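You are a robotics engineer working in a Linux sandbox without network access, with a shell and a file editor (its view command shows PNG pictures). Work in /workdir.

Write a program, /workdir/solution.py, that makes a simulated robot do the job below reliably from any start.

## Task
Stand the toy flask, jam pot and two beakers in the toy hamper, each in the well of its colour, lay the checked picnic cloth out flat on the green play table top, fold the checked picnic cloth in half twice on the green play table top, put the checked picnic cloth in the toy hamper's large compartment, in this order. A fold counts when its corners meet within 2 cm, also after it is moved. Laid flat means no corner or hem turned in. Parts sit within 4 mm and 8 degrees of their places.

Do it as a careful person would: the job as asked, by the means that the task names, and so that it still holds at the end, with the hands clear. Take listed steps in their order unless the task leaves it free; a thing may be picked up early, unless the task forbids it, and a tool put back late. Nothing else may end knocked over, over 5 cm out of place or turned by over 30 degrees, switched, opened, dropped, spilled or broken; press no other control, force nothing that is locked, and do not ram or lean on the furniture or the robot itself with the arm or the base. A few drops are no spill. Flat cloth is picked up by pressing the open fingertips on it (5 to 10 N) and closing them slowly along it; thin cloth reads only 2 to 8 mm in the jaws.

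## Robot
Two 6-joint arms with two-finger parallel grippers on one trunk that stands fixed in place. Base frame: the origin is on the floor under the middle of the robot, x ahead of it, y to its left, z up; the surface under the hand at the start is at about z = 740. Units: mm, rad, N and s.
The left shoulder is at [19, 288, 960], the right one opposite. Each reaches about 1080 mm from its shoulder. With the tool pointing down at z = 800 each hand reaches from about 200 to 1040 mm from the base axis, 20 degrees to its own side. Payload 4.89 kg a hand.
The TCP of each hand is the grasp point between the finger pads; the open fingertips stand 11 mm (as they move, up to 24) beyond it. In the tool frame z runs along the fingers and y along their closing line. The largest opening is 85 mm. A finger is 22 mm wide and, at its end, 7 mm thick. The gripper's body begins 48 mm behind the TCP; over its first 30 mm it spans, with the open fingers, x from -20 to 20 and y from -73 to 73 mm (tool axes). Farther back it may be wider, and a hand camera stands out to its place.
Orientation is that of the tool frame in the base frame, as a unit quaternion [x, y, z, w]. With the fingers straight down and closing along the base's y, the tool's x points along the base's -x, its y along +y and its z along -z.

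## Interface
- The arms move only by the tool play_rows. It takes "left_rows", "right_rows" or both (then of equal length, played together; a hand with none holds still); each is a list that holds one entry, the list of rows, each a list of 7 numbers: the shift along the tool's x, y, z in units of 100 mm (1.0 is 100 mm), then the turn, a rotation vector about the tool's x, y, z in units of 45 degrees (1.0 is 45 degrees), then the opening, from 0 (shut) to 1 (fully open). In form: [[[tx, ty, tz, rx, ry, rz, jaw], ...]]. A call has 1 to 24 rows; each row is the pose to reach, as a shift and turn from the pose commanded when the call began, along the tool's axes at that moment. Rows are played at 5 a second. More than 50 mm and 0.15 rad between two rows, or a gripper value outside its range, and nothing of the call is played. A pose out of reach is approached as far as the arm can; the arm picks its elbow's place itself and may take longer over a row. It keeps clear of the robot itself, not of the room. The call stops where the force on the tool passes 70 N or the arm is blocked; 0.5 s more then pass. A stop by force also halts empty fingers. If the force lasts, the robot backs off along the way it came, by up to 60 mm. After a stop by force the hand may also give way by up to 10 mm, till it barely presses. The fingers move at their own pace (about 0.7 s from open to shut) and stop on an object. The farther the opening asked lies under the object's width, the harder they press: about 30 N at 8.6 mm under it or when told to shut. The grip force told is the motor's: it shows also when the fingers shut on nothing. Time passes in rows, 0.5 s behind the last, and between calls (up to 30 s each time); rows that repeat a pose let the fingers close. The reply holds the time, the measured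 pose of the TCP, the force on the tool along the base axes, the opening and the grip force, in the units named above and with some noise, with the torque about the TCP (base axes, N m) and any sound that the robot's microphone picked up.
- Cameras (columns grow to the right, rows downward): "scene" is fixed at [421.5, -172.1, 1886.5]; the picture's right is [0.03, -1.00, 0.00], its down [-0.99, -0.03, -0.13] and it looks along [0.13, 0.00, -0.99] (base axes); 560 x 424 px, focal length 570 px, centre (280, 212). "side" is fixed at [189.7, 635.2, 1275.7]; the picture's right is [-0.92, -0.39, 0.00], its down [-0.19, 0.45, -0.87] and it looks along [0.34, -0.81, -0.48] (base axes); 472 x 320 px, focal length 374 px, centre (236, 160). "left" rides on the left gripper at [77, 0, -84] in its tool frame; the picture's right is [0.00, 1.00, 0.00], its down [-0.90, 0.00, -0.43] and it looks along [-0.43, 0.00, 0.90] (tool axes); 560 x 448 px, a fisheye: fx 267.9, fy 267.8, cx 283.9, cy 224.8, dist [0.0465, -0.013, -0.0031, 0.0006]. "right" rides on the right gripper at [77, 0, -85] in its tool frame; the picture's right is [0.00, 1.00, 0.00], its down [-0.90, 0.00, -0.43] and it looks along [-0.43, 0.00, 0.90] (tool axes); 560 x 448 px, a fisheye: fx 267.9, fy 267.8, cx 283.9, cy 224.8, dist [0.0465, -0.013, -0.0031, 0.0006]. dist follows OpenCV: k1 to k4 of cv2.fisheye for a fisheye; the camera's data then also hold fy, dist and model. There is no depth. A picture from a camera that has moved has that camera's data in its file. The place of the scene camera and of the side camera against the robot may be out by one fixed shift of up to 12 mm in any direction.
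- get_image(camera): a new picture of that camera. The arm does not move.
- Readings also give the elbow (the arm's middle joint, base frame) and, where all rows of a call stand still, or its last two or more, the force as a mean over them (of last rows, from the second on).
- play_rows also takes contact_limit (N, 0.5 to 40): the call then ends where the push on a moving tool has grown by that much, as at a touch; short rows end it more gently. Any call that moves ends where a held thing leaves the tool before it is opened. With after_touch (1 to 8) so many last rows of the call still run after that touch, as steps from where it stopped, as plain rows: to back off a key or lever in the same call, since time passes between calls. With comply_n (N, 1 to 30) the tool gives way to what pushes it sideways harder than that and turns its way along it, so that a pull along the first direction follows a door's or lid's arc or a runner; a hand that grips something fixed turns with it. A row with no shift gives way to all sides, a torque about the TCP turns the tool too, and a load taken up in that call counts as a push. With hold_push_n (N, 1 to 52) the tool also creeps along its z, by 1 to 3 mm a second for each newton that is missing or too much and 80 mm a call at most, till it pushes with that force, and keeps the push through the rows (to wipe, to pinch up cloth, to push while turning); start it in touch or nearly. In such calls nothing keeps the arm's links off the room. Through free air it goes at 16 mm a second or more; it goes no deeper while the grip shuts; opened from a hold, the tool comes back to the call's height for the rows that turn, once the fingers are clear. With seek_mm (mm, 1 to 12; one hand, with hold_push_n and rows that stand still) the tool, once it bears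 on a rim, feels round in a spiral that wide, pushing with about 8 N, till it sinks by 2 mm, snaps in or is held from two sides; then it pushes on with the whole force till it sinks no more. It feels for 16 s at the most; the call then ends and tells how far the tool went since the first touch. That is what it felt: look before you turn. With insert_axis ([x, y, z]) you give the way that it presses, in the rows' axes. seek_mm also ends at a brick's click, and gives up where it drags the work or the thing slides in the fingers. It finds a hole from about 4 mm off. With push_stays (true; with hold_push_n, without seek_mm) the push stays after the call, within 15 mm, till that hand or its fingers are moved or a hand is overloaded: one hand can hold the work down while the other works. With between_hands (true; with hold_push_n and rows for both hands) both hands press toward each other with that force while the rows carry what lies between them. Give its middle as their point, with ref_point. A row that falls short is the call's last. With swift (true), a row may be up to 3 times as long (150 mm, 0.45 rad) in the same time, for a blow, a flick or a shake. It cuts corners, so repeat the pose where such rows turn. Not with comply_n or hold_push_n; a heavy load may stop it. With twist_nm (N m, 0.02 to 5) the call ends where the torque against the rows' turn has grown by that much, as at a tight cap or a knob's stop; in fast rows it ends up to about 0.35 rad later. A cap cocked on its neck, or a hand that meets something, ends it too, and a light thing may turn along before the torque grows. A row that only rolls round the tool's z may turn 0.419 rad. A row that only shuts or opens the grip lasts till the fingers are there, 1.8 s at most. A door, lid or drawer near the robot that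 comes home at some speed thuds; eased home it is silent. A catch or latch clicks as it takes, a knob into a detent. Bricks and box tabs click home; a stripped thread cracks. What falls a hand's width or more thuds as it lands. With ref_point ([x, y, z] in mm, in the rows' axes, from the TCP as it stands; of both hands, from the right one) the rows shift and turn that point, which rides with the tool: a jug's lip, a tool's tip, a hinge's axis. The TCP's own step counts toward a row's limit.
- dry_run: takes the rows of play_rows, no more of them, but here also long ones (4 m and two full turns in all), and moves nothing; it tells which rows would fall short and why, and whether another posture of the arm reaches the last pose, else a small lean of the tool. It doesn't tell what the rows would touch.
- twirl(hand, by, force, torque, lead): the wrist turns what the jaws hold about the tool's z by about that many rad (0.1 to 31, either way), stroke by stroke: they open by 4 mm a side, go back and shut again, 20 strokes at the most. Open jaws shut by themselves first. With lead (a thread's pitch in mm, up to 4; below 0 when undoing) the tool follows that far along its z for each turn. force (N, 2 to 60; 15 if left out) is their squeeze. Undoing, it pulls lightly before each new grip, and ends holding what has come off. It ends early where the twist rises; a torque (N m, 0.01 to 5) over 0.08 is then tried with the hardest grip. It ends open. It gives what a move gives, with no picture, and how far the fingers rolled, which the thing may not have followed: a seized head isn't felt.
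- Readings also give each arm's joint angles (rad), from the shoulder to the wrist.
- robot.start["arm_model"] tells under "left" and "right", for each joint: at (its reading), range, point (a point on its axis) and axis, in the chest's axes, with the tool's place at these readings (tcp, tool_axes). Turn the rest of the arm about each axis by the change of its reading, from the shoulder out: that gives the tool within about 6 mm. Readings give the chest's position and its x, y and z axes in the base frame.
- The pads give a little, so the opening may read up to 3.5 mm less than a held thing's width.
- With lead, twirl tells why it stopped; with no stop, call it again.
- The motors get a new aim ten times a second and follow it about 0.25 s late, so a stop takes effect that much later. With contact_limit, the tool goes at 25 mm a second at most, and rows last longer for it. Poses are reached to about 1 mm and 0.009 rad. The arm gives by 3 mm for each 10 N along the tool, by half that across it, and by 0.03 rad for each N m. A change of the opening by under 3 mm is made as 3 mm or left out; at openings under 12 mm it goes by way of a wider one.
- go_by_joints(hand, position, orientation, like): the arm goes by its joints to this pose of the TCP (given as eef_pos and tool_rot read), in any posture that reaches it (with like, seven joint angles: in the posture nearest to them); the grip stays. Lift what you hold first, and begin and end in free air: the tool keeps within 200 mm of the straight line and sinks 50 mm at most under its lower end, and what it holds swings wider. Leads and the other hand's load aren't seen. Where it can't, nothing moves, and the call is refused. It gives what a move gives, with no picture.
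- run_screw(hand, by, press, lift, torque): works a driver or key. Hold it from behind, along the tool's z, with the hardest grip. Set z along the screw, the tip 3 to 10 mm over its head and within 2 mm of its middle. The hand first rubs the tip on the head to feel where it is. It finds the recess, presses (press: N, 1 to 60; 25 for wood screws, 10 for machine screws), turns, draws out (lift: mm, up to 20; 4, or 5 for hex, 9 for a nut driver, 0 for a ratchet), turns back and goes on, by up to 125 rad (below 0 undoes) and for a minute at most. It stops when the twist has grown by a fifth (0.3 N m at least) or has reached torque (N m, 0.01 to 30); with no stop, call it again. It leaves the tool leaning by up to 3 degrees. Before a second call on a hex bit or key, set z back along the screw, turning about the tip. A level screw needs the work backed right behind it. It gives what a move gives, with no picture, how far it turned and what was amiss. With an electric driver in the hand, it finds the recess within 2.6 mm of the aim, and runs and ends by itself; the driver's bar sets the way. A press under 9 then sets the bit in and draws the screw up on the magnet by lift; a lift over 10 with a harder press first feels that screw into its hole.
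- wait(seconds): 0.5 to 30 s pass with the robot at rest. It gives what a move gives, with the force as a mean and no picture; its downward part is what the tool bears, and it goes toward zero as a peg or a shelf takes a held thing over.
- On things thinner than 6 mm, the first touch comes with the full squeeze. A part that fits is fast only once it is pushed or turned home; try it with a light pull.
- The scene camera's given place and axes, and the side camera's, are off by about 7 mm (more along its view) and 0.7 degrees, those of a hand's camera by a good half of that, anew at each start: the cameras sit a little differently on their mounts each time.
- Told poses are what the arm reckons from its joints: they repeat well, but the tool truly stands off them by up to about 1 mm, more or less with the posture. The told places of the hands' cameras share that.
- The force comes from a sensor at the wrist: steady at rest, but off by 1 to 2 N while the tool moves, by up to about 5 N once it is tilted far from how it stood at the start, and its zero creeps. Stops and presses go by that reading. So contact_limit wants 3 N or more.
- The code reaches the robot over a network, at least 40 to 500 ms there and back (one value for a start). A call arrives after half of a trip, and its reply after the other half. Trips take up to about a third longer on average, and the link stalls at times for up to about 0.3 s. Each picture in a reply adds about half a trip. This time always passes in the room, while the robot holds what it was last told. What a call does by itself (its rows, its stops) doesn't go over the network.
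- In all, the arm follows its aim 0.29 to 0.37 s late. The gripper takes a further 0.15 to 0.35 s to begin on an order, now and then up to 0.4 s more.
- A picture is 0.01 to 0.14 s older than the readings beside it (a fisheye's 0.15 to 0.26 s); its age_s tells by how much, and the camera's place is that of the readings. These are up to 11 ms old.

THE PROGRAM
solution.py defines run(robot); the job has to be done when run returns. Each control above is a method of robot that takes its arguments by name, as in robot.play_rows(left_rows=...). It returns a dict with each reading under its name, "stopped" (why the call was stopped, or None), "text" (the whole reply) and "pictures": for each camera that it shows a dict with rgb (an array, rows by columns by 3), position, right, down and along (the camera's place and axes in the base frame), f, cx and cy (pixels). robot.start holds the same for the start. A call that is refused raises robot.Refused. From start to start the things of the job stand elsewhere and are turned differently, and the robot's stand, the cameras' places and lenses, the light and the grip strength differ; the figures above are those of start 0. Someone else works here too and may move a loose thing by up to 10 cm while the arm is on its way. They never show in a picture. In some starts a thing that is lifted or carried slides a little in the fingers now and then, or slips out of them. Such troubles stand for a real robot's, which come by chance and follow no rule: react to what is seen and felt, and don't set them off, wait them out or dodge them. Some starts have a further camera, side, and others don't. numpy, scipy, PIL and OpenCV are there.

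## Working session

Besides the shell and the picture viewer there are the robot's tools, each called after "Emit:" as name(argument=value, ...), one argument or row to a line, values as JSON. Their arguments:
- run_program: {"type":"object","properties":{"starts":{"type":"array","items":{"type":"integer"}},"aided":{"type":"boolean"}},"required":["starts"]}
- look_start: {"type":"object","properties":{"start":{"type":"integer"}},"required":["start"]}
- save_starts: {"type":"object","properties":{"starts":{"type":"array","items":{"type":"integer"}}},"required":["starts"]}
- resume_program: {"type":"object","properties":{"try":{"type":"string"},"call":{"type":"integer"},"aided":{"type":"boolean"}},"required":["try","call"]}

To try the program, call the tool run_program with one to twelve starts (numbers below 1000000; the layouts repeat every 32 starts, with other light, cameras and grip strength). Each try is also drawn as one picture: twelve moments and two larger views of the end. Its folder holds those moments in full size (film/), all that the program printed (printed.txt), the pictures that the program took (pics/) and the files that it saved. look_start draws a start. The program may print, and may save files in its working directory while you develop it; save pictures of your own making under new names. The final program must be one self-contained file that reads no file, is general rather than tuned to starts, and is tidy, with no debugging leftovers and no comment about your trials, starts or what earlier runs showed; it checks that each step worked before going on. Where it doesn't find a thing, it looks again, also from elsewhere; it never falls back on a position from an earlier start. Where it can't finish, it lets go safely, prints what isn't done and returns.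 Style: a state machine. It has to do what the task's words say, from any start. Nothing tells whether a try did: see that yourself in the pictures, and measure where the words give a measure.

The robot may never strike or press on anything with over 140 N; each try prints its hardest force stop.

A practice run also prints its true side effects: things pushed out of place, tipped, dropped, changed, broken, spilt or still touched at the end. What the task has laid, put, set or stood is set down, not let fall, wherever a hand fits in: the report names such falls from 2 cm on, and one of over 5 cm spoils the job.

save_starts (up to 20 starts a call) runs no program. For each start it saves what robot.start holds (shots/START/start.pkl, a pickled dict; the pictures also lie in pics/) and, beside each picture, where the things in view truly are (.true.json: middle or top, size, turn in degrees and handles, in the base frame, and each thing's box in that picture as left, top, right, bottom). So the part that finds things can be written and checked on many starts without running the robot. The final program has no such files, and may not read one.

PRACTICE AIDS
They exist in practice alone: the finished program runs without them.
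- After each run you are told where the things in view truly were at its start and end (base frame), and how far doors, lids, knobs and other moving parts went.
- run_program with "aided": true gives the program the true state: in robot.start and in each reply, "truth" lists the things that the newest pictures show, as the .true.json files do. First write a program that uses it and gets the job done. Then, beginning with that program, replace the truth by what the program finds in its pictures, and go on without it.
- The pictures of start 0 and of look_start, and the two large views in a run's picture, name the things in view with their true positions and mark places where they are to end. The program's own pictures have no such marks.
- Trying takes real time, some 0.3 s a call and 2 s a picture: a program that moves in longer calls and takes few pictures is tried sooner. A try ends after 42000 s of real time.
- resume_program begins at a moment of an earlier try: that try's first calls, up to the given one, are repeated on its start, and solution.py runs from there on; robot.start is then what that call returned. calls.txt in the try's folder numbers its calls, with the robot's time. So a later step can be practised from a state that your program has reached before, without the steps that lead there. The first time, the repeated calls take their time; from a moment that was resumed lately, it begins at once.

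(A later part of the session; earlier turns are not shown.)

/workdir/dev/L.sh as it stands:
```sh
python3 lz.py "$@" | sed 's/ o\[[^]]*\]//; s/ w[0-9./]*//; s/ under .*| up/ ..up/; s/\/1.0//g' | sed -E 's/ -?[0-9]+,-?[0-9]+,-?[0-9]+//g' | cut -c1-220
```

Emit:
run_program(
  starts=[239,271,231,244,240,241,235,252,255,247,248,234],
  aided=true,
)

```text
start 239: the program ran to its end; ended at 944 s after 312 calls; force stops 0; side effects: none; picture: runs/045_start239/film.png
truly, at the start (base frame, mm): toy flask middle [779.0, -179.0, 781.0], turned 133.0 degrees; toy beaker middle [973.0, -121.0, 765.0], turned 107.0 degrees; toy beaker middle [943.0, -181.0, 765.0], turned -150.0 degrees; toy jam pot middle [870.0, -194.0, 764.0], turned -39.0 degrees; checked picnic cloth middle [833.0, -321.0, 759.0], its own corners [[747.0, -332.0, 741.0], [777.0, -233.0, 741.0], [808.0, -249.0, 763.0], [948.0, -388.0, 743.0]], 30% lying open; green play table top top [925.0, -235.0, 740.0], turned 90.0 degrees; toy hamper's large compartment top [881.0, 33.0, 744.0], turned 90.0 degrees; toy hamper middle [850.0, 33.0, 755.0], turned -90.0 degrees
truly, at the end (base frame, mm): toy flask middle [752.0, 105.0, 785.0], turned 136.0 degrees; toy beaker middle [753.0, 56.0, 769.0], turned 156.0 degrees; toy beaker middle [752.0, 9.0, 769.0], turned -98.0 degrees; toy jam pot middle [753.0, -39.0, 768.0], turned -45.0 degrees; checked picnic cloth middle [874.0, 28.0, 747.0], its own corners [[943.0, -43.0, 745.0], [936.0, -40.0, 754.0], [951.0, -38.0, 751.0], [935.0, -41.0, 755.0]], 26% lying open; green play table top top [925.0, -235.0, 740.0], turned 90.0 degrees; toy hamper's large compartment top [881.0, 33.0, 744.0], turned 90.0 degrees; small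 yellow t-shirt middle [777.0, 520.0, 762.0], its own corners (two of the hem, then the upper outer ends) [[726.0, 497.0, 743.0], [781.0, 526.0, 742.0], [809.0, 458.0, 741.0], [733.0, 635.0, 741.0]], the middle of its top edge [822.0, 555.0, 742.0], 22% lying open

start 271: the program ran to its end; ended at 1151 s after 444 calls; force stops 0; side effects: none; picture: runs/045_start271/film.png
truly, at the start (base frame, mm): toy flask middle [779.0, -178.0, 781.0], turned 133.0 degrees; toy beaker middle [973.0, -121.0, 765.0], turned 107.0 degrees; toy beaker middle [943.0, -181.0, 765.0], turned -150.0 degrees; toy jam pot middle [870.0, -194.0, 764.0], turned -39.0 degrees; checked picnic cloth middle [833.0, -321.0, 759.0], its own corners [[747.0, -332.0, 741.0], [777.0, -232.0, 741.0], [808.0, -249.0, 763.0], [948.0, -388.0, 743.0]], 30% lying open; green play table top top [925.0, -235.0, 740.0], turned 90.0 degrees; toy hamper's large compartment top [881.0, 33.0, 744.0], turned 90.0 degrees; toy hamper middle [850.0, 33.0, 755.0], turned -90.0 degrees
truly, at the end (base frame, mm): toy flask middle [754.0, 106.0, 785.0], turned 136.0 degrees; toy beaker middle [752.0, 57.0, 769.0], turned 156.0 degrees; toy beaker middle [753.0, 10.0, 769.0], turned -94.0 degrees; toy jam pot middle [753.0, -38.0, 768.0], turned -34.0 degrees; checked picnic cloth middle [873.0, 24.0, 747.0], its own corners [[943.0, -46.0, 750.0], [949.0, -38.0, 750.0], [941.0, -43.0, 750.0], [940.0, -41.0, 754.0]], 26% lying open; green play table top top [925.0, -235.0, 740.0], turned 90.0 degrees; toy hamper's large compartment top [881.0, 33.0, 744.0], turned 90.0 degrees; small yellow t-shirt middle [776.0, 520.0, 762.0], its own corners (two of the hem, then the upper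 outer ends) [[726.0, 497.0, 743.0], [781.0, 526.0, 742.0], [809.0, 458.0, 741.0], [733.0, 635.0, 741.0]], the middle of its top edge [822.0, 555.0, 742.0], 22% lying open

start 231: the program ran to its end; ended at 866 s after 349 calls; force stops 0; side effects: none; picture: runs/045_start231/film.png
truly, at the start (base frame, mm): toy flask middle [733.0, -87.0, 781.0], turned 170.0 degrees; toy beaker middle [1015.0, -58.0, 765.0], turned 51.0 degrees; toy beaker middle [903.0, -65.0, 765.0], turned 87.0 degrees; toy jam pot middle [811.0, -121.0, 764.0], turned 3.0 degrees; checked picnic cloth middle [820.0, -376.0, 761.0], its own corners [[742.0, -365.0, 741.0], [747.0, -280.0, 741.0], [802.0, -326.0, 769.0], [866.0, -484.0, 741.0]], 21% lying open; green play table top top [875.0, -185.0, 740.0], turned 90.0 degrees; toy hamper's large compartment top [831.0, 83.0, 744.0], turned 90.0 degrees; toy hamper middle [800.0, 83.0, 755.0], turned -90.0 degrees
truly, at the end (base frame, mm): toy flask middle [703.0, 155.0, 785.0], turned 165.0 degrees; toy beaker middle [702.0, 107.0, 769.0], turned 108.0 degrees; toy beaker middle [702.0, 59.0, 769.0], turned 131.0 degrees; toy jam pot middle [703.0, 11.0, 768.0], turned -2.0 degrees; checked picnic cloth middle [824.0, 82.0, 746.0], its own corners [[893.0, 9.0, 745.0], [894.0, 14.0, 748.0], [895.0, 10.0, 749.0], [889.0, 12.0, 752.0]], 27% lying open; green play table top top [875.0, -185.0, 740.0], turned 90.0 degrees; toy hamper's large compartment top [831.0, 83.0, 744.0], turned 90.0 degrees; small yellow t-shirt middle [727.0, 570.0, 762.0], its own corners (two of the hem, then the upper outer ends) [[676.0, 547.0, 743.0], [731.0, 576.0, 742.0], [759.0, 508.0, 741.0], [683.0, 685.0, 741.0]],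 the middle of its top edge [772.0, 605.0, 742.0], 22% lying open

start 244: the program ran to its end; ended at 1165 s after 411 calls; force stops 0; side effects: none; picture: runs/045_start244/film.png
truly, at the start (base frame, mm): toy flask middle [853.0, -127.0, 781.0], turned -115.0 degrees; toy beaker middle [651.0, -120.0, 765.0], turned -17.0 degrees; toy beaker middle [762.0, -111.0, 765.0], turned -35.0 degrees; toy jam pot middle [933.0, -57.0, 764.0], turned -91.0 degrees; checked picnic cloth middle [688.0, -284.0, 764.0], its own corners [[614.0, -299.0, 741.0], [612.0, -212.0, 741.0], [645.0, -242.0, 747.0], [797.0, -362.0, 746.0]], 19% lying open; green play table top top [825.0, -185.0, 740.0], turned 90.0 degrees; toy hamper's large compartment top [781.0, 83.0, 744.0], turned 90.0 degrees; toy hamper middle [750.0, 83.0, 755.0], turned -90.0 degrees
truly, at the end (base frame, mm): toy flask middle [652.0, 154.0, 785.0], turned -115.0 degrees; toy beaker middle [652.0, 107.0, 769.0], turned -12.0 degrees; toy beaker middle [652.0, 58.0, 769.0], turned -38.0 degrees; toy jam pot middle [653.0, 11.0, 768.0], turned -25.0 degrees; checked picnic cloth middle [778.0, 73.0, 747.0], its own corners [[848.0, 1.0, 751.0], [849.0, 8.0, 753.0], [843.0, 1.0, 755.0], [841.0, -2.0, 745.0]], 26% lying open; green play table top top [825.0, -185.0, 740.0], turned 90.0 degrees; toy hamper's large compartment top [781.0, 83.0, 744.0], turned 90.0 degrees; small yellow t-shirt middle [676.0, 570.0, 762.0], its own corners (two of the hem, then the upper outer ends) [[626.0, 547.0, 743.0], [681.0, 576.0, 742.0], [709.0, 508.0, 741.0], [633.0, 685.0, 741.0]], the middle of its top edge [722.0, 605.0, 742.0], 22% lying open

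start 240: the program ran to its end; ended at 571 s after 247 calls; force stops 0; side effects: none; picture: runs/045_start240/film.png
truly, at the start (base frame, mm): toy flask middle [713.0, -103.0, 781.0], turned -72.0 degrees; toy beaker middle [567.0, -72.0, 765.0], turned 79.0 degrees; toy beaker middle [788.0, -72.0, 765.0], turned 84.0 degrees; toy jam pot middle [626.0, -75.0, 764.0], turned 60.0 degrees; checked picnic cloth middle [577.0, -288.0, 760.0], its own corners [[510.0, -315.0, 741.0], [488.0, -227.0, 741.0], [527.0, -230.0, 741.0], [663.0, -340.0, 741.0]], 21% lying open; green play table top top [725.0, -185.0, 740.0], turned 90.0 degrees; toy hamper's large compartment top [681.0, 83.0, 744.0], turned 90.0 degrees; toy hamper middle [650.0, 83.0, 755.0], turned -90.0 degrees
truly, at the end (base frame, mm): toy flask middle [553.0, 154.0, 785.0], turned -77.0 degrees; toy beaker middle [552.0, 107.0, 769.0], turned 83.0 degrees; toy beaker middle [553.0, 59.0, 769.0], turned 86.0 degrees; toy jam pot middle [554.0, 11.0, 768.0], turned 4.0 degrees; checked picnic cloth middle [674.0, 85.0, 747.0], its own corners [[740.0, 158.0, 745.0], [741.0, 155.0, 747.0], [745.0, 154.0, 746.0], [745.0, 155.0, 745.0]], 25% lying open; green play table top top [725.0, -185.0, 740.0], turned 90.0 degrees; toy hamper's large compartment top [681.0, 83.0, 744.0], turned 90.0 degrees; small yellow t-shirt middle [577.0, 570.0, 762.0], its own corners (two of the hem, then the upper outer ends) [[526.0, 547.0, 743.0], [581.0, 576.0, 742.0], [609.0, 508.0, 741.0], [533.0, 685.0, 741.0]], the middle of its top edge [622.0, 605.0, 742.0], 22% lying open

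start 241: the program ran to its end; ended at 573 s after 243 calls; force stops 0; side effects: none; picture: runs/045_start241/film.png
truly, at the start (base frame, mm): toy flask middle [893.0, -161.0, 781.0], turned 123.0 degrees; toy beaker middle [553.0, -128.0, 765.0], turned -50.0 degrees; toy beaker middle [616.0, -81.0, 765.0], turned -13.0 degrees; toy jam pot middle [694.0, -79.0, 764.0], turned -37.0 degrees; checked picnic cloth middle [657.0, -248.0, 758.0], its own corners [[582.0, -268.0, 741.0], [584.0, -177.0, 741.0], [626.0, -190.0, 743.0], [692.0, -345.0, 741.0]], 22% lying open; green play table top top [775.0, -185.0, 740.0], turned 90.0 degrees; toy hamper's large compartment top [731.0, 83.0, 744.0], turned 90.0 degrees; toy hamper middle [700.0, 83.0, 755.0], turned -90.0 degrees
truly, at the end (base frame, mm): toy flask middle [602.0, 155.0, 785.0], turned 127.0 degrees; toy beaker middle [603.0, 107.0, 769.0], turned -48.0 degrees; toy beaker middle [603.0, 59.0, 769.0], turned -12.0 degrees; toy jam pot middle [603.0, 11.0, 768.0], turned -33.0 degrees; checked picnic cloth middle [726.0, 79.0, 747.0], its own corners [[792.0, 6.0, 754.0], [794.0, 7.0, 747.0], [792.0, 14.0, 746.0], [792.0, 6.0, 746.0]], 26% lying open; green play table top top [775.0, -185.0, 740.0], turned 90.0 degrees; toy hamper's large compartment top [731.0, 84.0, 744.0], turned 90.0 degrees; small yellow t-shirt middle [626.0, 570.0, 762.0], its own corners (two of the hem, then the upper outer ends) [[576.0, 547.0, 743.0], [631.0, 576.0, 742.0], [659.0, 508.0, 741.0], [583.0, 685.0, 741.0]], the middle of its top edge [672.0, 605.0, 742.0], 22% lying open

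start 235: the program ran to its end; ended at 484 s after 230 calls; force stops 0; side effects: none; picture: runs/045_start235/film.png
truly, at the start (base frame, mm): toy flask middle [632.0, -155.0, 781.0], turned -144.0 degrees; toy beaker middle [881.0, -130.0, 765.0], turned -85.0 degrees; toy beaker middle [718.0, -129.0, 765.0], turned 165.0 degrees; toy jam pot middle [817.0, -110.0, 764.0], turned 1.0 degrees; checked picnic cloth middle [807.0, -374.0, 758.0], its own corners [[722.0, -391.0, 741.0], [724.0, -297.0, 741.0], [780.0, -346.0, 744.0], [938.0, -458.0, 741.0]], 26% lying open; green play table top top [825.0, -235.0, 740.0], turned 90.0 degrees; toy hamper's large compartment top [781.0, 33.0, 744.0], turned 90.0 degrees; toy hamper middle [750.0, 33.0, 755.0], turned -90.0 degrees
truly, at the end (base frame, mm): toy flask middle [651.0, 105.0, 785.0], turned -148.0 degrees; toy beaker middle [651.0, 57.0, 769.0], turned -83.0 degrees; toy beaker middle [651.0, 9.0, 769.0], turned 163.0 degrees; toy jam pot middle [652.0, -38.0, 768.0], turned -25.0 degrees; checked picnic cloth middle [776.0, 28.0, 747.0], its own corners [[846.0, -41.0, 745.0], [846.0, -41.0, 746.0], [838.0, -43.0, 755.0], [843.0, -42.0, 745.0]], 25% lying open; green play table top top [825.0, -235.0, 740.0], turned 90.0 degrees; toy hamper's large compartment top [780.0, 33.0, 744.0], turned 90.0 degrees; small yellow t-shirt middle [677.0, 520.0, 762.0], its own corners (two of the hem, then the upper outer ends) [[626.0, 497.0, 743.0], [681.0, 526.0, 742.0], [709.0, 458.0, 741.0], [633.0, 635.0, 741.0]], the middle of its top edge [722.0, 555.0, 742.0], 22% lying open

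start 252: the program ran to its end; ended at 1107 s after 389 calls; force stops 0; side effects: none; picture: runs/045_start252/film.png
truly, at the start (base frame, mm): toy flask middle [389.0, -100.0, 781.0], turned 3.0 degrees; toy beaker middle [649.0, -70.0, 765.0], turned 30.0 degrees; toy beaker middle [652.0, -158.0, 765.0], turned -75.0 degrees; toy jam pot middle [561.0, -93.0, 764.0], turned -145.0 degrees; checked picnic cloth middle [541.0, -323.0, 760.0], its own corners [[472.0, -339.0, 741.0], [469.0, -250.0, 741.0], [511.0, -282.0, 745.0], [604.0, -422.0, 741.0]], 22% lying open; green play table top top [575.0, -185.0, 740.0], turned 90.0 degrees; toy hamper's large compartment top [531.0, 83.0, 744.0], turned 90.0 degrees; toy hamper middle [500.0, 83.0, 755.0], turned -90.0 degrees
truly, at the end (base frame, mm): toy flask middle [403.0, 157.0, 785.0], turned 3.0 degrees; toy beaker middle [403.0, 108.0, 769.0], turned 37.0 degrees; toy beaker middle [404.0, 60.0, 769.0], turned -83.0 degrees; toy jam pot middle [404.0, 11.0, 768.0], turned -145.0 degrees; checked picnic cloth middle [533.0, 95.0, 747.0], its own corners [[594.0, 177.0, 746.0], [588.0, 163.0, 758.0], [608.0, 162.0, 749.0], [580.0, 177.0, 756.0]], 27% lying open; green play table top top [575.0, -185.0, 740.0], turned 90.0 degrees; toy hamper's large compartment top [532.0, 85.0, 744.0], turned 90.0 degrees; small yellow t-shirt middle [426.0, 570.0, 762.0], its own corners (two of the hem, then the upper outer ends) [[376.0, 547.0, 743.0], [431.0, 576.0, 742.0], [459.0, 508.0, 741.0], [383.0, 685.0, 741.0]], the middle of its top edge [472.0, 605.0, 742.0], 22% lying open; toy hamper middle [500.0, 85.0, 755.0], turned -90.0 degrees

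start 255: the program ran to its end; ended at 694 s after 313 calls; force stops 0; side effects: none; picture: runs/045_start255/film.png
truly, at the start (base frame, mm): toy flask middle [591.0, -214.0, 781.0], turned -67.0 degrees; toy beaker middle [801.0, -181.0, 765.0], turned 46.0 degrees; toy beaker middle [519.0, -235.0, 765.0], turned 66.0 degrees; toy jam pot middle [722.0, -238.0, 764.0], turned 176.0 degrees; checked picnic cloth middle [554.0, -455.0, 762.0], its own corners [[477.0, -452.0, 741.0], [514.0, -363.0, 741.0], [535.0, -404.0, 746.0], [553.0, -539.0, 741.0]], 20% lying open; green play table top top [675.0, -285.0, 740.0], turned 90.0 degrees; toy hamper's large compartment top [632.0, -17.0, 744.0], turned 90.0 degrees; toy hamper middle [600.0, -17.0, 755.0], turned -90.0 degrees
truly, at the end (base frame, mm): toy flask middle [502.0, 54.0, 785.0], turned -68.0 degrees; toy beaker middle [503.0, 7.0, 769.0], turned 48.0 degrees; toy beaker middle [503.0, -42.0, 769.0], turned 65.0 degrees; toy jam pot middle [504.0, -90.0, 768.0], turned 171.0 degrees; checked picnic cloth middle [620.0, -11.0, 747.0], its own corners [[690.0, -91.0, 745.0], [607.0, 13.0, 747.0], [686.0, -88.0, 746.0], [685.0, -91.0, 745.0]], 26% lying open; green play table top top [675.0, -285.0, 740.0], turned 90.0 degrees; toy hamper's large compartment top [632.0, -17.0, 744.0], turned 90.0 degrees; small yellow t-shirt middle [527.0, 470.0, 762.0], its own corners (two of the hem, then the upper outer ends) [[476.0, 447.0, 743.0], [531.0, 476.0, 742.0], [559.0, 408.0, 741.0], [483.0, 585.0, 741.0]], the middle of its top edge [572.0, 505.0, 742.0], 22% lying open

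start 247: the program ran to its end; ended at 1180 s after 455 calls; force stops 0; side effects: none; picture: runs/045_start247/film.png
truly, at the start (base frame, mm): toy flask middle [546.0, -156.0, 781.0], turned 142.0 degrees; toy beaker middle [751.0, -181.0, 765.0], turned -17.0 degrees; toy beaker middle [864.0, -109.0, 765.0], turned -2.0 degrees; toy jam pot middle [684.0, -117.0, 764.0], turned 145.0 degrees; checked picnic cloth middle [688.0, -318.0, 761.0], its own corners [[623.0, -337.0, 741.0], [631.0, -237.0, 741.0], [657.0, -265.0, 742.0], [741.0, -420.0, 741.0]], 20% lying open; green play table top top [725.0, -235.0, 740.0], turned 90.0 degrees; toy hamper's large compartment top [681.0, 33.0, 744.0], turned 90.0 degrees; toy hamper middle [650.0, 33.0, 755.0], turned -90.0 degrees
truly, at the end (base frame, mm): toy flask middle [552.0, 106.0, 785.0], turned 149.0 degrees; toy beaker middle [553.0, 57.0, 769.0], turned -14.0 degrees; toy beaker middle [553.0, 9.0, 769.0], turned -8.0 degrees; toy jam pot middle [553.0, -39.0, 768.0], turned 152.0 degrees; checked picnic cloth middle [677.0, 28.0, 747.0], its own corners [[749.0, -42.0, 745.0], [740.0, -34.0, 758.0], [750.0, -34.0, 754.0], [746.0, -35.0, 753.0]], 25% lying open; green play table top top [725.0, -235.0, 740.0], turned 90.0 degrees; toy hamper's large compartment top [681.0, 33.0, 744.0], turned 90.0 degrees; small yellow t-shirt middle [576.0, 520.0, 762.0], its own corners (two of the hem, then the upper outer ends) [[526.0, 497.0, 743.0], [581.0, 526.0, 742.0], [609.0, 458.0, 741.0], [533.0, 635.0, 741.0]], the middle of its top edge [622.0, 555.0, 742.0], 22% lying open

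start 248: the program ran to its end; ended at 743 s after 316 calls; force stops 0; side effects: none; picture: runs/045_start248/film.png
truly, at the start (base frame, mm): toy flask middle [355.0, -280.0, 781.0], turned -99.0 degrees; toy beaker middle [560.0, -306.0, 765.0], turned -76.0 degrees; toy beaker middle [471.0, -333.0, 765.0], turned -63.0 degrees; toy jam pot middle [665.0, -337.0, 764.0], turned 173.0 degrees; checked picnic cloth middle [465.0, -483.0, 762.0], its own corners [[388.0, -485.0, 741.0], [413.0, -385.0, 741.0], [447.0, -454.0, 755.0], [470.0, -566.0, 741.0]], 21% lying open; green play table top top [575.0, -385.0, 740.0], turned 90.0 degrees; toy hamper's large compartment top [532.0, -117.0, 744.0], turned 90.0 degrees; toy hamper middle [500.0, -117.0, 755.0], turned -90.0 degrees
truly, at the end (base frame, mm): toy flask middle [403.0, -45.0, 785.0], turned -102.0 degrees; toy beaker middle [403.0, -93.0, 769.0], turned -79.0 degrees; toy beaker middle [403.0, -142.0, 769.0], turned -64.0 degrees; toy jam pot middle [404.0, -189.0, 768.0], turned 174.0 degrees; checked picnic cloth middle [520.0, -116.0, 747.0], its own corners [[588.0, -192.0, 745.0], [578.0, -180.0, 745.0], [592.0, -182.0, 755.0], [588.0, -177.0, 754.0]], 26% lying open; green play table top top [575.0, -385.0, 740.0], turned 90.0 degrees; toy hamper's large compartment top [532.0, -117.0, 744.0], turned 90.0 degrees; small yellow t-shirt middle [427.0, 370.0, 762.0], its own corners (two of the hem, then the upper outer ends) [[376.0, 347.0, 743.0], [431.0, 376.0, 742.0], [459.0, 308.0, 741.0], [383.0, 485.0, 741.0]], the middle of its top edge [472.0, 405.0, 742.0], 22% lying open; toy hamper middle [500.0, -117.0, 755.0], turned -90.0 degrees; folded purple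 t-shirt middle [410.0, 780.0, 750.0], turned -91.0 degrees

start 234: the program ran to its end; ended at 1005 s after 368 calls; force stops 0; side effects: none; picture: runs/045_start234/film.png
truly, at the start (base frame, mm): toy flask middle [479.0, -129.0, 781.0], turned -72.0 degrees; toy beaker middle [543.0, -78.0, 765.0], turned -31.0 degrees; toy beaker middle [727.0, -165.0, 765.0], turned -70.0 degrees; toy jam pot middle [664.0, -66.0, 764.0], turned 123.0 degrees; checked picnic cloth middle [554.0, -325.0, 758.0], its own corners [[493.0, -358.0, 741.0], [471.0, -271.0, 741.0], [522.0, -300.0, 750.0], [606.0, -428.0, 741.0]], 22% lying open; green play table top top [675.0, -185.0, 740.0], turned 90.0 degrees; toy hamper's large compartment top [631.0, 83.0, 744.0], turned 90.0 degrees; toy hamper middle [600.0, 83.0, 755.0], turned -90.0 degrees
truly, at the end (base frame, mm): toy flask middle [502.0, 155.0, 785.0], turned -80.0 degrees; toy beaker middle [503.0, 107.0, 769.0], turned -36.0 degrees; toy beaker middle [503.0, 58.0, 769.0], turned -69.0 degrees; toy jam pot middle [503.0, 11.0, 768.0], turned 126.0 degrees; checked picnic cloth middle [628.0, 89.0, 747.0], its own corners [[696.0, 160.0, 749.0], [699.0, 155.0, 745.0], [696.0, 159.0, 745.0], [695.0, 161.0, 745.0]], 26% lying open; green play table top top [675.0, -185.0, 740.0], turned 90.0 degrees; toy hamper's large compartment top [631.0, 83.0, 744.0], turned 90.0 degrees; small yellow t-shirt middle [527.0, 570.0, 762.0], its own corners (two of the hem, then the upper outer ends) [[476.0, 547.0, 743.0], [531.0, 576.0, 742.0], [559.0, 508.0, 741.0], [483.0, 685.0, 741.0]], the middle of its top edge [572.0, 605.0, 742.0], 22% lying open; toy hamper middle [600.0, 83.0, 755.0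], turned -90.0 degrees
```

```bash
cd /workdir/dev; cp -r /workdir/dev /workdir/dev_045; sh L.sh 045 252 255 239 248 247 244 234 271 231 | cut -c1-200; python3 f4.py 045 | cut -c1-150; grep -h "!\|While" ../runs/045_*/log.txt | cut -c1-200
```

```text
--- 252 >p25 .22^66
113s LAY 1  c0.5 @119 >p29 .28^44
167s LAY -/0.5 -/0.0  c1.6 @0 !! the cloth has slipped out of the jaws >p30 .2^49
216s LAY -/0.9  c0.5 @59 >p34 .33^37
265s LAY 3  c0.4 @135 >p38 .31^45
325s LAY -/0.9  c0.6 @59 >p42 .37^30
379s LAY -/0.4  c0.5 @150 >p46 .43^31
434s LAY -/0.4 -/0.0  c1.7 @-89 str161 >p51 .5^31
511s LAY -/0.8 -/0.5  c2.6 @0 !! the left hand fell short of its pose >p52 .5^31
529s LAY -/0.9 -/0.0  c2.9 @-89 str167 >p57 .74^35 P3- >p58 .78^30 P-3 >p59 .85^20 227 u14 z20 P-- >p60 .85^21 241 u14 z20 P21 >p62 .87^21 244 u11 z9 P0- >p64 .87^21 240 u11 z9 U1:10 >p66 .87^21 240 u
728s LAY 0 1  c0.8 @0 >p71 .95^15 280 u13 z10 P03 >p73 .97^11 288 u11 z11 U1:10 >p75 .98^11 289 u11 z11 U3:10 >p77 .98^11 288 u6 z11
840s FOLD1 c0.3 @0 >p80 .5^13 S19 b11.0 sl >p83 .52^14 S19 sl >p85 .51^14 >p86 .51^14 S20
    ..up p92 0 ^143 | down p94 [1.7, 2.0] ^27 >p97 .26^21 S21 b5.0 sl >p100 .27^21 S21 sl >p102 .26^14 S21
    under p106 [61.9, 62.6] ^14 | shut p108 [4.1, 2.7] ^27 | down p110 [4.1, 3.1] ^36
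1098s END open 0.27 top 21 [0.92, 0.88, 0.8, 0.89] share 0.27 [143. 140. 161. 154.] unev 17.5 [1.3 8.7] S33
--- 255 >p25 .2^68
90s LAY 1/0.9  c0.7 @119 >p29 .39^31
136s LAY -  c0.7 @120 >p33 .35^26
181s LAY - -/0.2  c1.4 @0 str222 >p38 .67^22
240s LAY 0 -/0.0  c1.8 @-179 str223 >p43 .93^12 277 u20 z3 P2- >p44 .94^9 283 u20 z3 P03 >p45 .95^7 285 u19 z3 P-0 >p46 .96^7 285 u18 z2 P2- >p47 .95^7 286 u20 z3 P10 >p48 .97^7 290 u20 z1 U-:20 >p49 
395s LAY 2 3  c1.3 @0 >p51 .94^13 284 u7 z1 P03 >p53 .96^9 285 u8 z1 U1:7 >p55 .96^8 286 u7 z1 U0:6 >p57 .96^8 286 u5 z1
480s FOLD1 c0.5 @0 >p60 .53^12 S13 b8.3 sl >p63 .52^13 S38 sl >p65 .51^13 >p66 .51^13 S38
    ..up p72 0 ^138 | down p74 [2.1, 1.5] ^23 >p77 .26^19 S133 b5.0 sl >p80 .26^17 S134 sl >p82 .26^13 S134
    under p86 [62.3, 51.1] ^13 | shut p88 [6.5, 6.5] ^17 | down p90 [3.6, 4.0] ^37
688s END open 0.26 top 18 [0.83, 0.8, 0.78, 0.85] share 0.25 [144. 145. 145. 147.] unev 3.4 [-10.1   5.1] S133
--- 239 >p25 .3^65
125s LAY 2  c0.8 @119 >p29 .4^31
190s LAY 0  c1.0 @104 >p33 .41^32
251s LAY 3 0/0.0  c3.8 @-90 str165 !! there is no room to lay the cloth >p37 .27^35
329s LAY 3  c1.0 @104 >p41 .59^32
390s LAY - 3  c6.2 @-180 str205 >p46 .66^31
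467s LAY 3 0/0.4  c7.3 @89 str213 >p51 .73^37 P--E:70 >p52 .92^17 283 u14 z13 P32 >p54 .93^17 283 u15 z13 P21 >p55 .96^12 284 u15 z8 P03 >p56 .96^12 290 u16 z9 U1:15 >p57 .97^18 291 u9 z18
659s FOLD1 c1.9 @0 >p60 .5^17 S33 b10.0 sl >p63 .5^18 S35 sl >p65 .5^17 S35
    ..up p71 95 ^138 | down p73 [1.9, 1.9] ^23 >p76 .27^22 S17 b7.0 sl >p79 .26^16 S18
    under p83 [62.0, 62.3] ^16 | shut p85 [3.1, 5.9] ^19 | down p87 [3.7, 3.7] ^38
935s END open 0.26 top 20 [0.9, 0.83, 0.81, 0.98] share 0.25 [152. 141. 145. 141.] unev 4.3 [-10.   -3.1] S17
--- 248 >p25 .21^66
98s LAY -  c0.9 @150 >p29 .35^28
142s LAY 0/0.0 -/0.0  c2.4 @15 str281 >p34 .46^36
206s LAY 1 -/0.9  c5.2 @-89 str196 >p39 .59^41
284s LAY 0 -/0.0  c2.5 @15 str281 >p44 .75^23
344s LAY 2 1/0.0  c4.0 @-89 w2.9 str192 >p47 .89^14 276 u20 z1 P10 >p48 .92^13 277 u18 z1 P32 >p49 .94^13 281 u9 z1 P21 >p51 .96^12 283 u7 z1 P03 >p53 .96^12 287 u6 z1 U2:6 >p55 .96^12 287 u6 z1
495s FOLD1 c0.7 @0 >p58 .51^18 S20 b11.0 sl >p61 .5^19 S21 sl >p63 .5^15 S20
    ..up p69 0 ^138 | down p71 [2.0, 1.7] ^28 >p74 .28^13 S25 b5.0 sl >p77 .27^12 S24 sl >p79 .26^11 S24
    under p83 [62.1, 51.3] ^11 | shut p85 [9.9, 4.1] ^22 | down p87 [4.3, 3.5] ^34
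737s END open 0.26 top 17 [0.86, 0.76, 0.77, 0.79] share 0.26 [146. 151. 147. 142.] unev 8.4 [-14.3   2. ] S17
--- 247 >p27 .2^61
105s LAY 1  c0.6 @119 >p31 .28^45
152s LAY 3  c0.7 @149 >p35 .39^42
203s LAY -  c0.8 @149 >p39 .34^39
266s LAY 3/0.0 -/0.0  c2.3 @0 str260 >p44 .46^26
334s LAY 3 -/0.0  c2.3 @15 str230 >p49 .48^19
391s LAY 3 -/0.0  c2.1 @0 str228 >p54 .48^24
447s LAY 3 2  c4.3 @-90 !! the left hand fell short of its pose >p58 .46^28
501s LAY 0  c0.7 @149 >p62 .47^26
551s LAY 0 -/0.0  c1.2 @0 !! stopped in row 9 (right hand): the held thing left the tool; the comma >p65 .17^55
597s LAY -/0.0  c0.5 @119 >p69 .33^30
643s LAY -/0.6  c1.1 @119 >p73 .53^29
706s LAY 0/0.7 -/0.0  c1.6 @0 str190 >p78 .93^13 284 u24 z12 P-- >p79 .94^12 287 u30 z12 P01 >p80 .96^12 290 u29 z12 U-:29 >p81 .96^12 291 u30 z12
815s LAY 1 0  c1.0 @0 >p83 .93^15 279 u16 z11 P12 >p84 .97^14 282 u15 z11 P30 >p85 .98^9 292 u14 z8 U3:13 >p87 .98^9 292 u8 z8 U1:6 >p89 .98^9 291 u7 z8
939s FOLD1 c0.4 @0 >p92 .5^11 S15 b7.3 sl >p95 .53^11 S15 sl >p97 .51^11 >p98 .51^11 S15
    ..up p104 0 ^141 | down p106 [2.0, 2.0] ^26 >p109 .25^25 S19 b9.0 sl >p112 .27^25 S18 sl >p114 .25^15 S18
    under p118 [61.9, 50.7] ^15 | shut p120 [2.7, 4.1] ^26 | down p122 [2.7, 3.7] ^39
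1173s END open 0.25 top 22 [0.9, 0.83, 0.75, 0.85] share 0.25 [146. 145. 139. 143.] unev 2.4 [-7.2 -3.1] S18
--- 244 >p25 .19^80
118s LAY 1/0.8  c0.5 @119 >p29 .35^41
171s LAY -/0.5 1/0.0  c1.9 @-90 str185 >p34 .39^47
241s LAY 1/0.4  c0.7 @119 >p38 .53^26
298s LAY 1/0.7 -/0.0  c2.8 @-180 str226 >p43 .75^35 P-- >p44 .85^23 244 u28 z7 P03 >p45 .86^18 256 u22 z6 P-3 >p46 .85^16 251 u22 z7 P1- >p47 .85^14 248 u17 z7 P21 >p48 .87^14 242 u14 z7 P1- >p50 .86^
481s LAY 2 3  c2.2 @0 >p53 .94^13 284 u21 z7 P21 >p54 .95^13 284 u22 z5 P03 >p55 .96^13 288 u20 z5 U-:7 >p56 .96^13 288 u13 z11 P--E >p58 .99^11 290 u11 z9
598s LAY 3 0  c4.6 @-90 >p61 .88^20 267 u15 z4 P03 >p62 .88^18 266 u15 z5 P03 >p63 .88^18 262 u16 z5 P21 >p64 .88^18 259 u12 z6 P10 >p66 .89^14 264 u14 z6 P21 >p67 .89^15 261 u13 z6 P10 >p69 .89^14 26
772s LAY 2 3  c1.7 @0 >p74 .92^22 283 u21 z13 P21 >p75 .94^22 278 u21 z13 P03 >p76 .95^15 286 u16 z9 P32 >p77 .96^14 283 u13 z9 P03 >p79 .97^10 290 u8 z8 U-:7 >p81 .98^8 287 u6 z7
900s FOLD1 c0.3 @0 >p84 .5^11 S12 b7.0 sl >p87 .49^15 S12 sl >p89 .5^15 S13
    ..up p95 0 ^142 | down p97 [2.0, 2.0] ^29 >p100 .26^19 S16 b5.0 sl >p103 .27^19 S15 sl >p105 .26^13 S13
    under p109 [62.0, 62.4] ^13 | shut p111 [6.0, 6.4] ^21 | down p113 [2.8, 4.8] ^39
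1156s END open 0.26 top 19 [0.88, 0.81, 0.75, 0.92] share 0.26 [148. 148. 143. 144.] unev 3.7 [-4.9 -6. ] S15
--- 234 >p25 .22^55
109s LAY -  c0.6 @119 >p29 .26^54
157s LAY -/0.6  c0.5 @149 >p33 .44^37
211s LAY -/0.7 -/0.0  c2.2 @0 str142 >p38 .51^31
291s LAY 3 0  c3.0 @-105 str200 >p43 .91^21 271 u8 z7 P10 >p45 .94^12 283 u8 z7 P21 >p47 .95^9 289 u8 z7 U3:6 >p49 .95^9 288 u8 z7
408s FOLD1 c0.3 @-2 >p52 .51^15 S17 b13.0
453s LAY 0  c0.6 @147 >p58 .39^32
503s LAY 2/0.0  c0.6 @149 >p62 .43^32
590s LAY 0 -/0.0  c2.8 @-90 str231 >p67 .7^23
661s LAY 0 3  c1.3 @0 str183 >p71 .89^21 263 u15 z21 P-- >p72 .96^18 284 u11 z18 U2:10 >p74 .96^18 285 u11 z18
746s FOLD1 c0.3 @0 >p77 .5^21 S29 b8.0 sl >p80 .5^21 S29 sl >p82 .51^21 S33
    ..up p88 0 ^142 | down p90 [1.7, 1.7] ^24 >p93 .26^19 S12 b5.0 sl >p96 .27^18 S10 sl >p98 .27^13 S9
    under p102 [61.9, 61.9] ^12 | shut p104 [4.1, 7.2] ^20 | down p106 [3.1, 2.9] ^37
996s END open 0.26 top 15 [0.82, 0.74, 0.67, 0.7] share 0.25 [143. 142. 144. 144.] unev 3.2 [-6.4  3.1] S7
--- 271 >p25 .3^65
95s LAY -  c0.9 @119 >p29 .34^43
151s LAY 2  c1.0 @105 >p33 .41^29
206s LAY 0  c1.0 @120 >p37 .45^41
263s LAY -  c0.9 @119 >p41 .42^37
326s LAY 1  c1.0 @104 >p45 .53^30
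389s LAY 1 -/0.0  c4.3 @0 str232 >p50 .71^27
441s LAY 0 1  c7.0 @89 !! the left hand fell short of its pose >p51 .31^32
480s LAY -  c0.9 @119 >p55 .38^39
533s LAY 0  c0.8 @104 >p59 .33^30
582s LAY -  c1.0 @119 >p63 .33^33
642s LAY 1  c0.9 @119 >p67 .28^63
700s LAY 1  c0.8 @119 >p71 .55^31
756s LAY 1 -/0.0  c4.8 @89 str269 >p76 .65^25
811s LAY 1 0/0.7  c4.8 @-90 str169 >p81 .92^15 270 u6 z11 P--E:40 >p83 .95^13 283 u6 z10 P21 >p85 .96^12 288 u5 z10
905s FOLD1 c1.6 @0 >p88 .5^14 S8 b11.0 sl >p91 .5^17 S13 sl >p93 .5^14 S16
    ..up p99 95 ^137 | down p101 [1.5, 1.5] ^23 >p104 .26^17 S15 b6.0 sl >p107 .25^14 S16
    under p111 [62.5, 62.5] ^14 | shut p113 [2.9, 5.9] ^22 | down p115 [2.4, 3.5] ^41
1145s END open 0.26 top 20 [0.86, 0.83, 0.71, 0.97] share 0.25 [145. 147. 144. 144.] unev 6.8 [-9.7 -7.7] S10
--- 231 >p27 .21^57
105s LAY 3/0.7  c1.4 @119 >p31 .43^29
162s LAY -/0.5 -/0.9  c3.3 @0 str181 >p36 .59^26
228s LAY 2 1/0.0  c2.5 @-180 str196 >p41 .88^20 270 u19 z5 P-0 >p42 .91^15 283 u22 z4 P21 >p43 .94^15 283 u20 z4 P03:70 >p44 .95^14 290 u19 z4 U-:19 >p45 .95^13 290 u13 z4
356s LAY 2 3  c3.6 @0 >p48 .96^11 292 u7 z3 U3:7 >p50 .97^10 292 u6 z3
416s LAY 1 2/0.9  c2.3 @0 >p53 .89^26 264 u20 z4 P3- >p54 .91^24 275 u16 z1 P-1 >p55 .94^25 270 u11 z2 P3- >p57 .95^24 278 u10 z2 U-:8 >p59 .95^17 282 u10 z2 U1:8 >p61 .95^17 281 u9 z2
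545s LAY 3 0  c3.8 @0 >p64 .96^10 289 u8 z2 U-:8 >p66 .98^8 292 u7 z2
619s FOLD1 c0.5 @0 >p69 .49^11 S7 b9.0 sl >p72 .5^13 S7 sl >p74 .5^13 >p75 .5^13 S7
    ..up p81 0 ^137 | down p83 [2.1, 1.7] ^25 >p86 .26^16 S8 b3.0 sl >p89 .26^16 S9 sl >p91 .25^12 S8
    under p95 [62.4, 57.1] ^12 | shut p97 [2.7, 6.3] ^22 | down p99 [2.7, 6.1] ^40
859s END open 0.27 top 16 [0.86, 0.85, 0.75, 0.96] share 0.25 [146. 140. 146. 142.] unev 4.3 [-10.1  -0.1] S9
045 231 R  p83 down  -3,  6,21 -10,  1,25 | half  -3,  3,22  -9, -2,26 | end  -1, -1, 9   1, -6, 3 far [0 0] top 16 8.0 [0.4, 1.2, 0.5]
045 234 L  p90 down  15, -8,18   0, -5,21 | half  13, -3, 4   4, -3, 2 | end  11, -2, 3   4, -3, 2 far [1 0] top 19 8.0 [1.2, -2.1, 3.1]
045 235 R  p56 down  -6,  3,24   1,  8,21 | half  -6,  1,24   1,  7,22 | end   2, -2, 2   3,  1,12 far [0 0] top 16 8.3 [2.2, 2.7, -0.2]
045 239 R  p73 down   3,  1,22  -3,  5,17 | half   3, -1,23  -3,  2,18 | end  12, -5, 7   0, -1,10 far [ 4 -8] top 22 7.0 [-3.6, -1.9, 2.4]
045 240 L  p61 down   6, -5,22  -2, -1,26 | half   8, -2, 3   5,  0, 2 | end   7, -2, 3   6,  0, 2 far [ 2 -2] top 16 8.7 [-2.1, 0.0, 2.4]
045 241 R  p58 down   4,  0,25  -2, -1,24 | half   4, -2,25  -2, -4,25 | end   5, -8,10   3,-11, 2 far [ 0 -3] top 15 6.8 [1.3, -0.6, 0.2]
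045 244 R  p97 down   3,  6,29  -9,  9,22 | half   3,  3,30  -8,  6,23 | end   7, -3,13   2,  0, 8 far [ 0 -4] top 19 6.0 [-1.2, -0.6, 0.8]
045 247 R p106 down  -2,  7,20  -4, 13,15 | half  -2,  5,21  -4, 11,16 | end   2,  1,10  -2,  6,15 far [-3 -2] top 25 8.0 [-2.1, -1.7, 0.5]
045 248 R  p71 down   7, 12,16   6,  5,21 | half   8,  8,18   7,  1,23 | end   7,  2, 8  12, -5, 9 far [-1 -5] top 13 6.5 [-0.6, -1.6, 1.2]
045 252 L  p94 down   5, -1,19  -3, -3,15 | half  13, -2, 5   1, -8,16 | end  13, -2, 5   2, -7,14 far [0 0] top 21 6.5 [2.4, 0.5, 2.9]
045 255 R  p74 down  -3,  5,23 -83,100, 3 | half  -3,  4,23 -83,100, 3 | end   3,  0, 2 -83,100, 3 far [-1  0] top 19 7.5 [-2.8, 0.1, 2.7]
045 271 R p101 down  -2,  8,19 -16,  1,23 | half  -2,  8,19 -16,  1,23 | end  -4,  4,14 -12, -6, 7 far [-1  0] top 17 7.5 [-0.6, -1.4, 1.7]
[116 p36 309s] While trying to lay the cloth out flat: there is no room to lay the cloth
[202 p57 491s] While trying to lay the cloth out flat: the left hand fell short of its pose
[234 p64 583s]   ! 3.1 0.0 ['stopped in row 9 (right hand): the held thing left the tool; the commanded pose is now the measured one']
[234 p64 583s] While trying to lay the cloth out flat: stopped in row 9 (right hand): the held thing left the tool; the commanded pose is now the measured one
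[82 p29 201s] While trying to lay the cloth out flat: the cloth has slipped out of the jaws
[183 p51 520s]   ! 45.9 46.2 ['left hand out of reach, approached as far as the arm can: row 21 (row 21: the arm would meet the other arm; sh', 'right hand out of reach, approached as far as the arm c
[183 p51 520s] While trying to lay the cloth out flat: the left hand fell short of its pose
[189 p50 464s]   ! 2.0 2.4 ['right hand out of reach, approached as far as the arm can: row 5 (row 5: the arm would meet the other arm; sho']
[189 p50 464s] While trying to lay the cloth out flat: the left hand fell short of its pose
```

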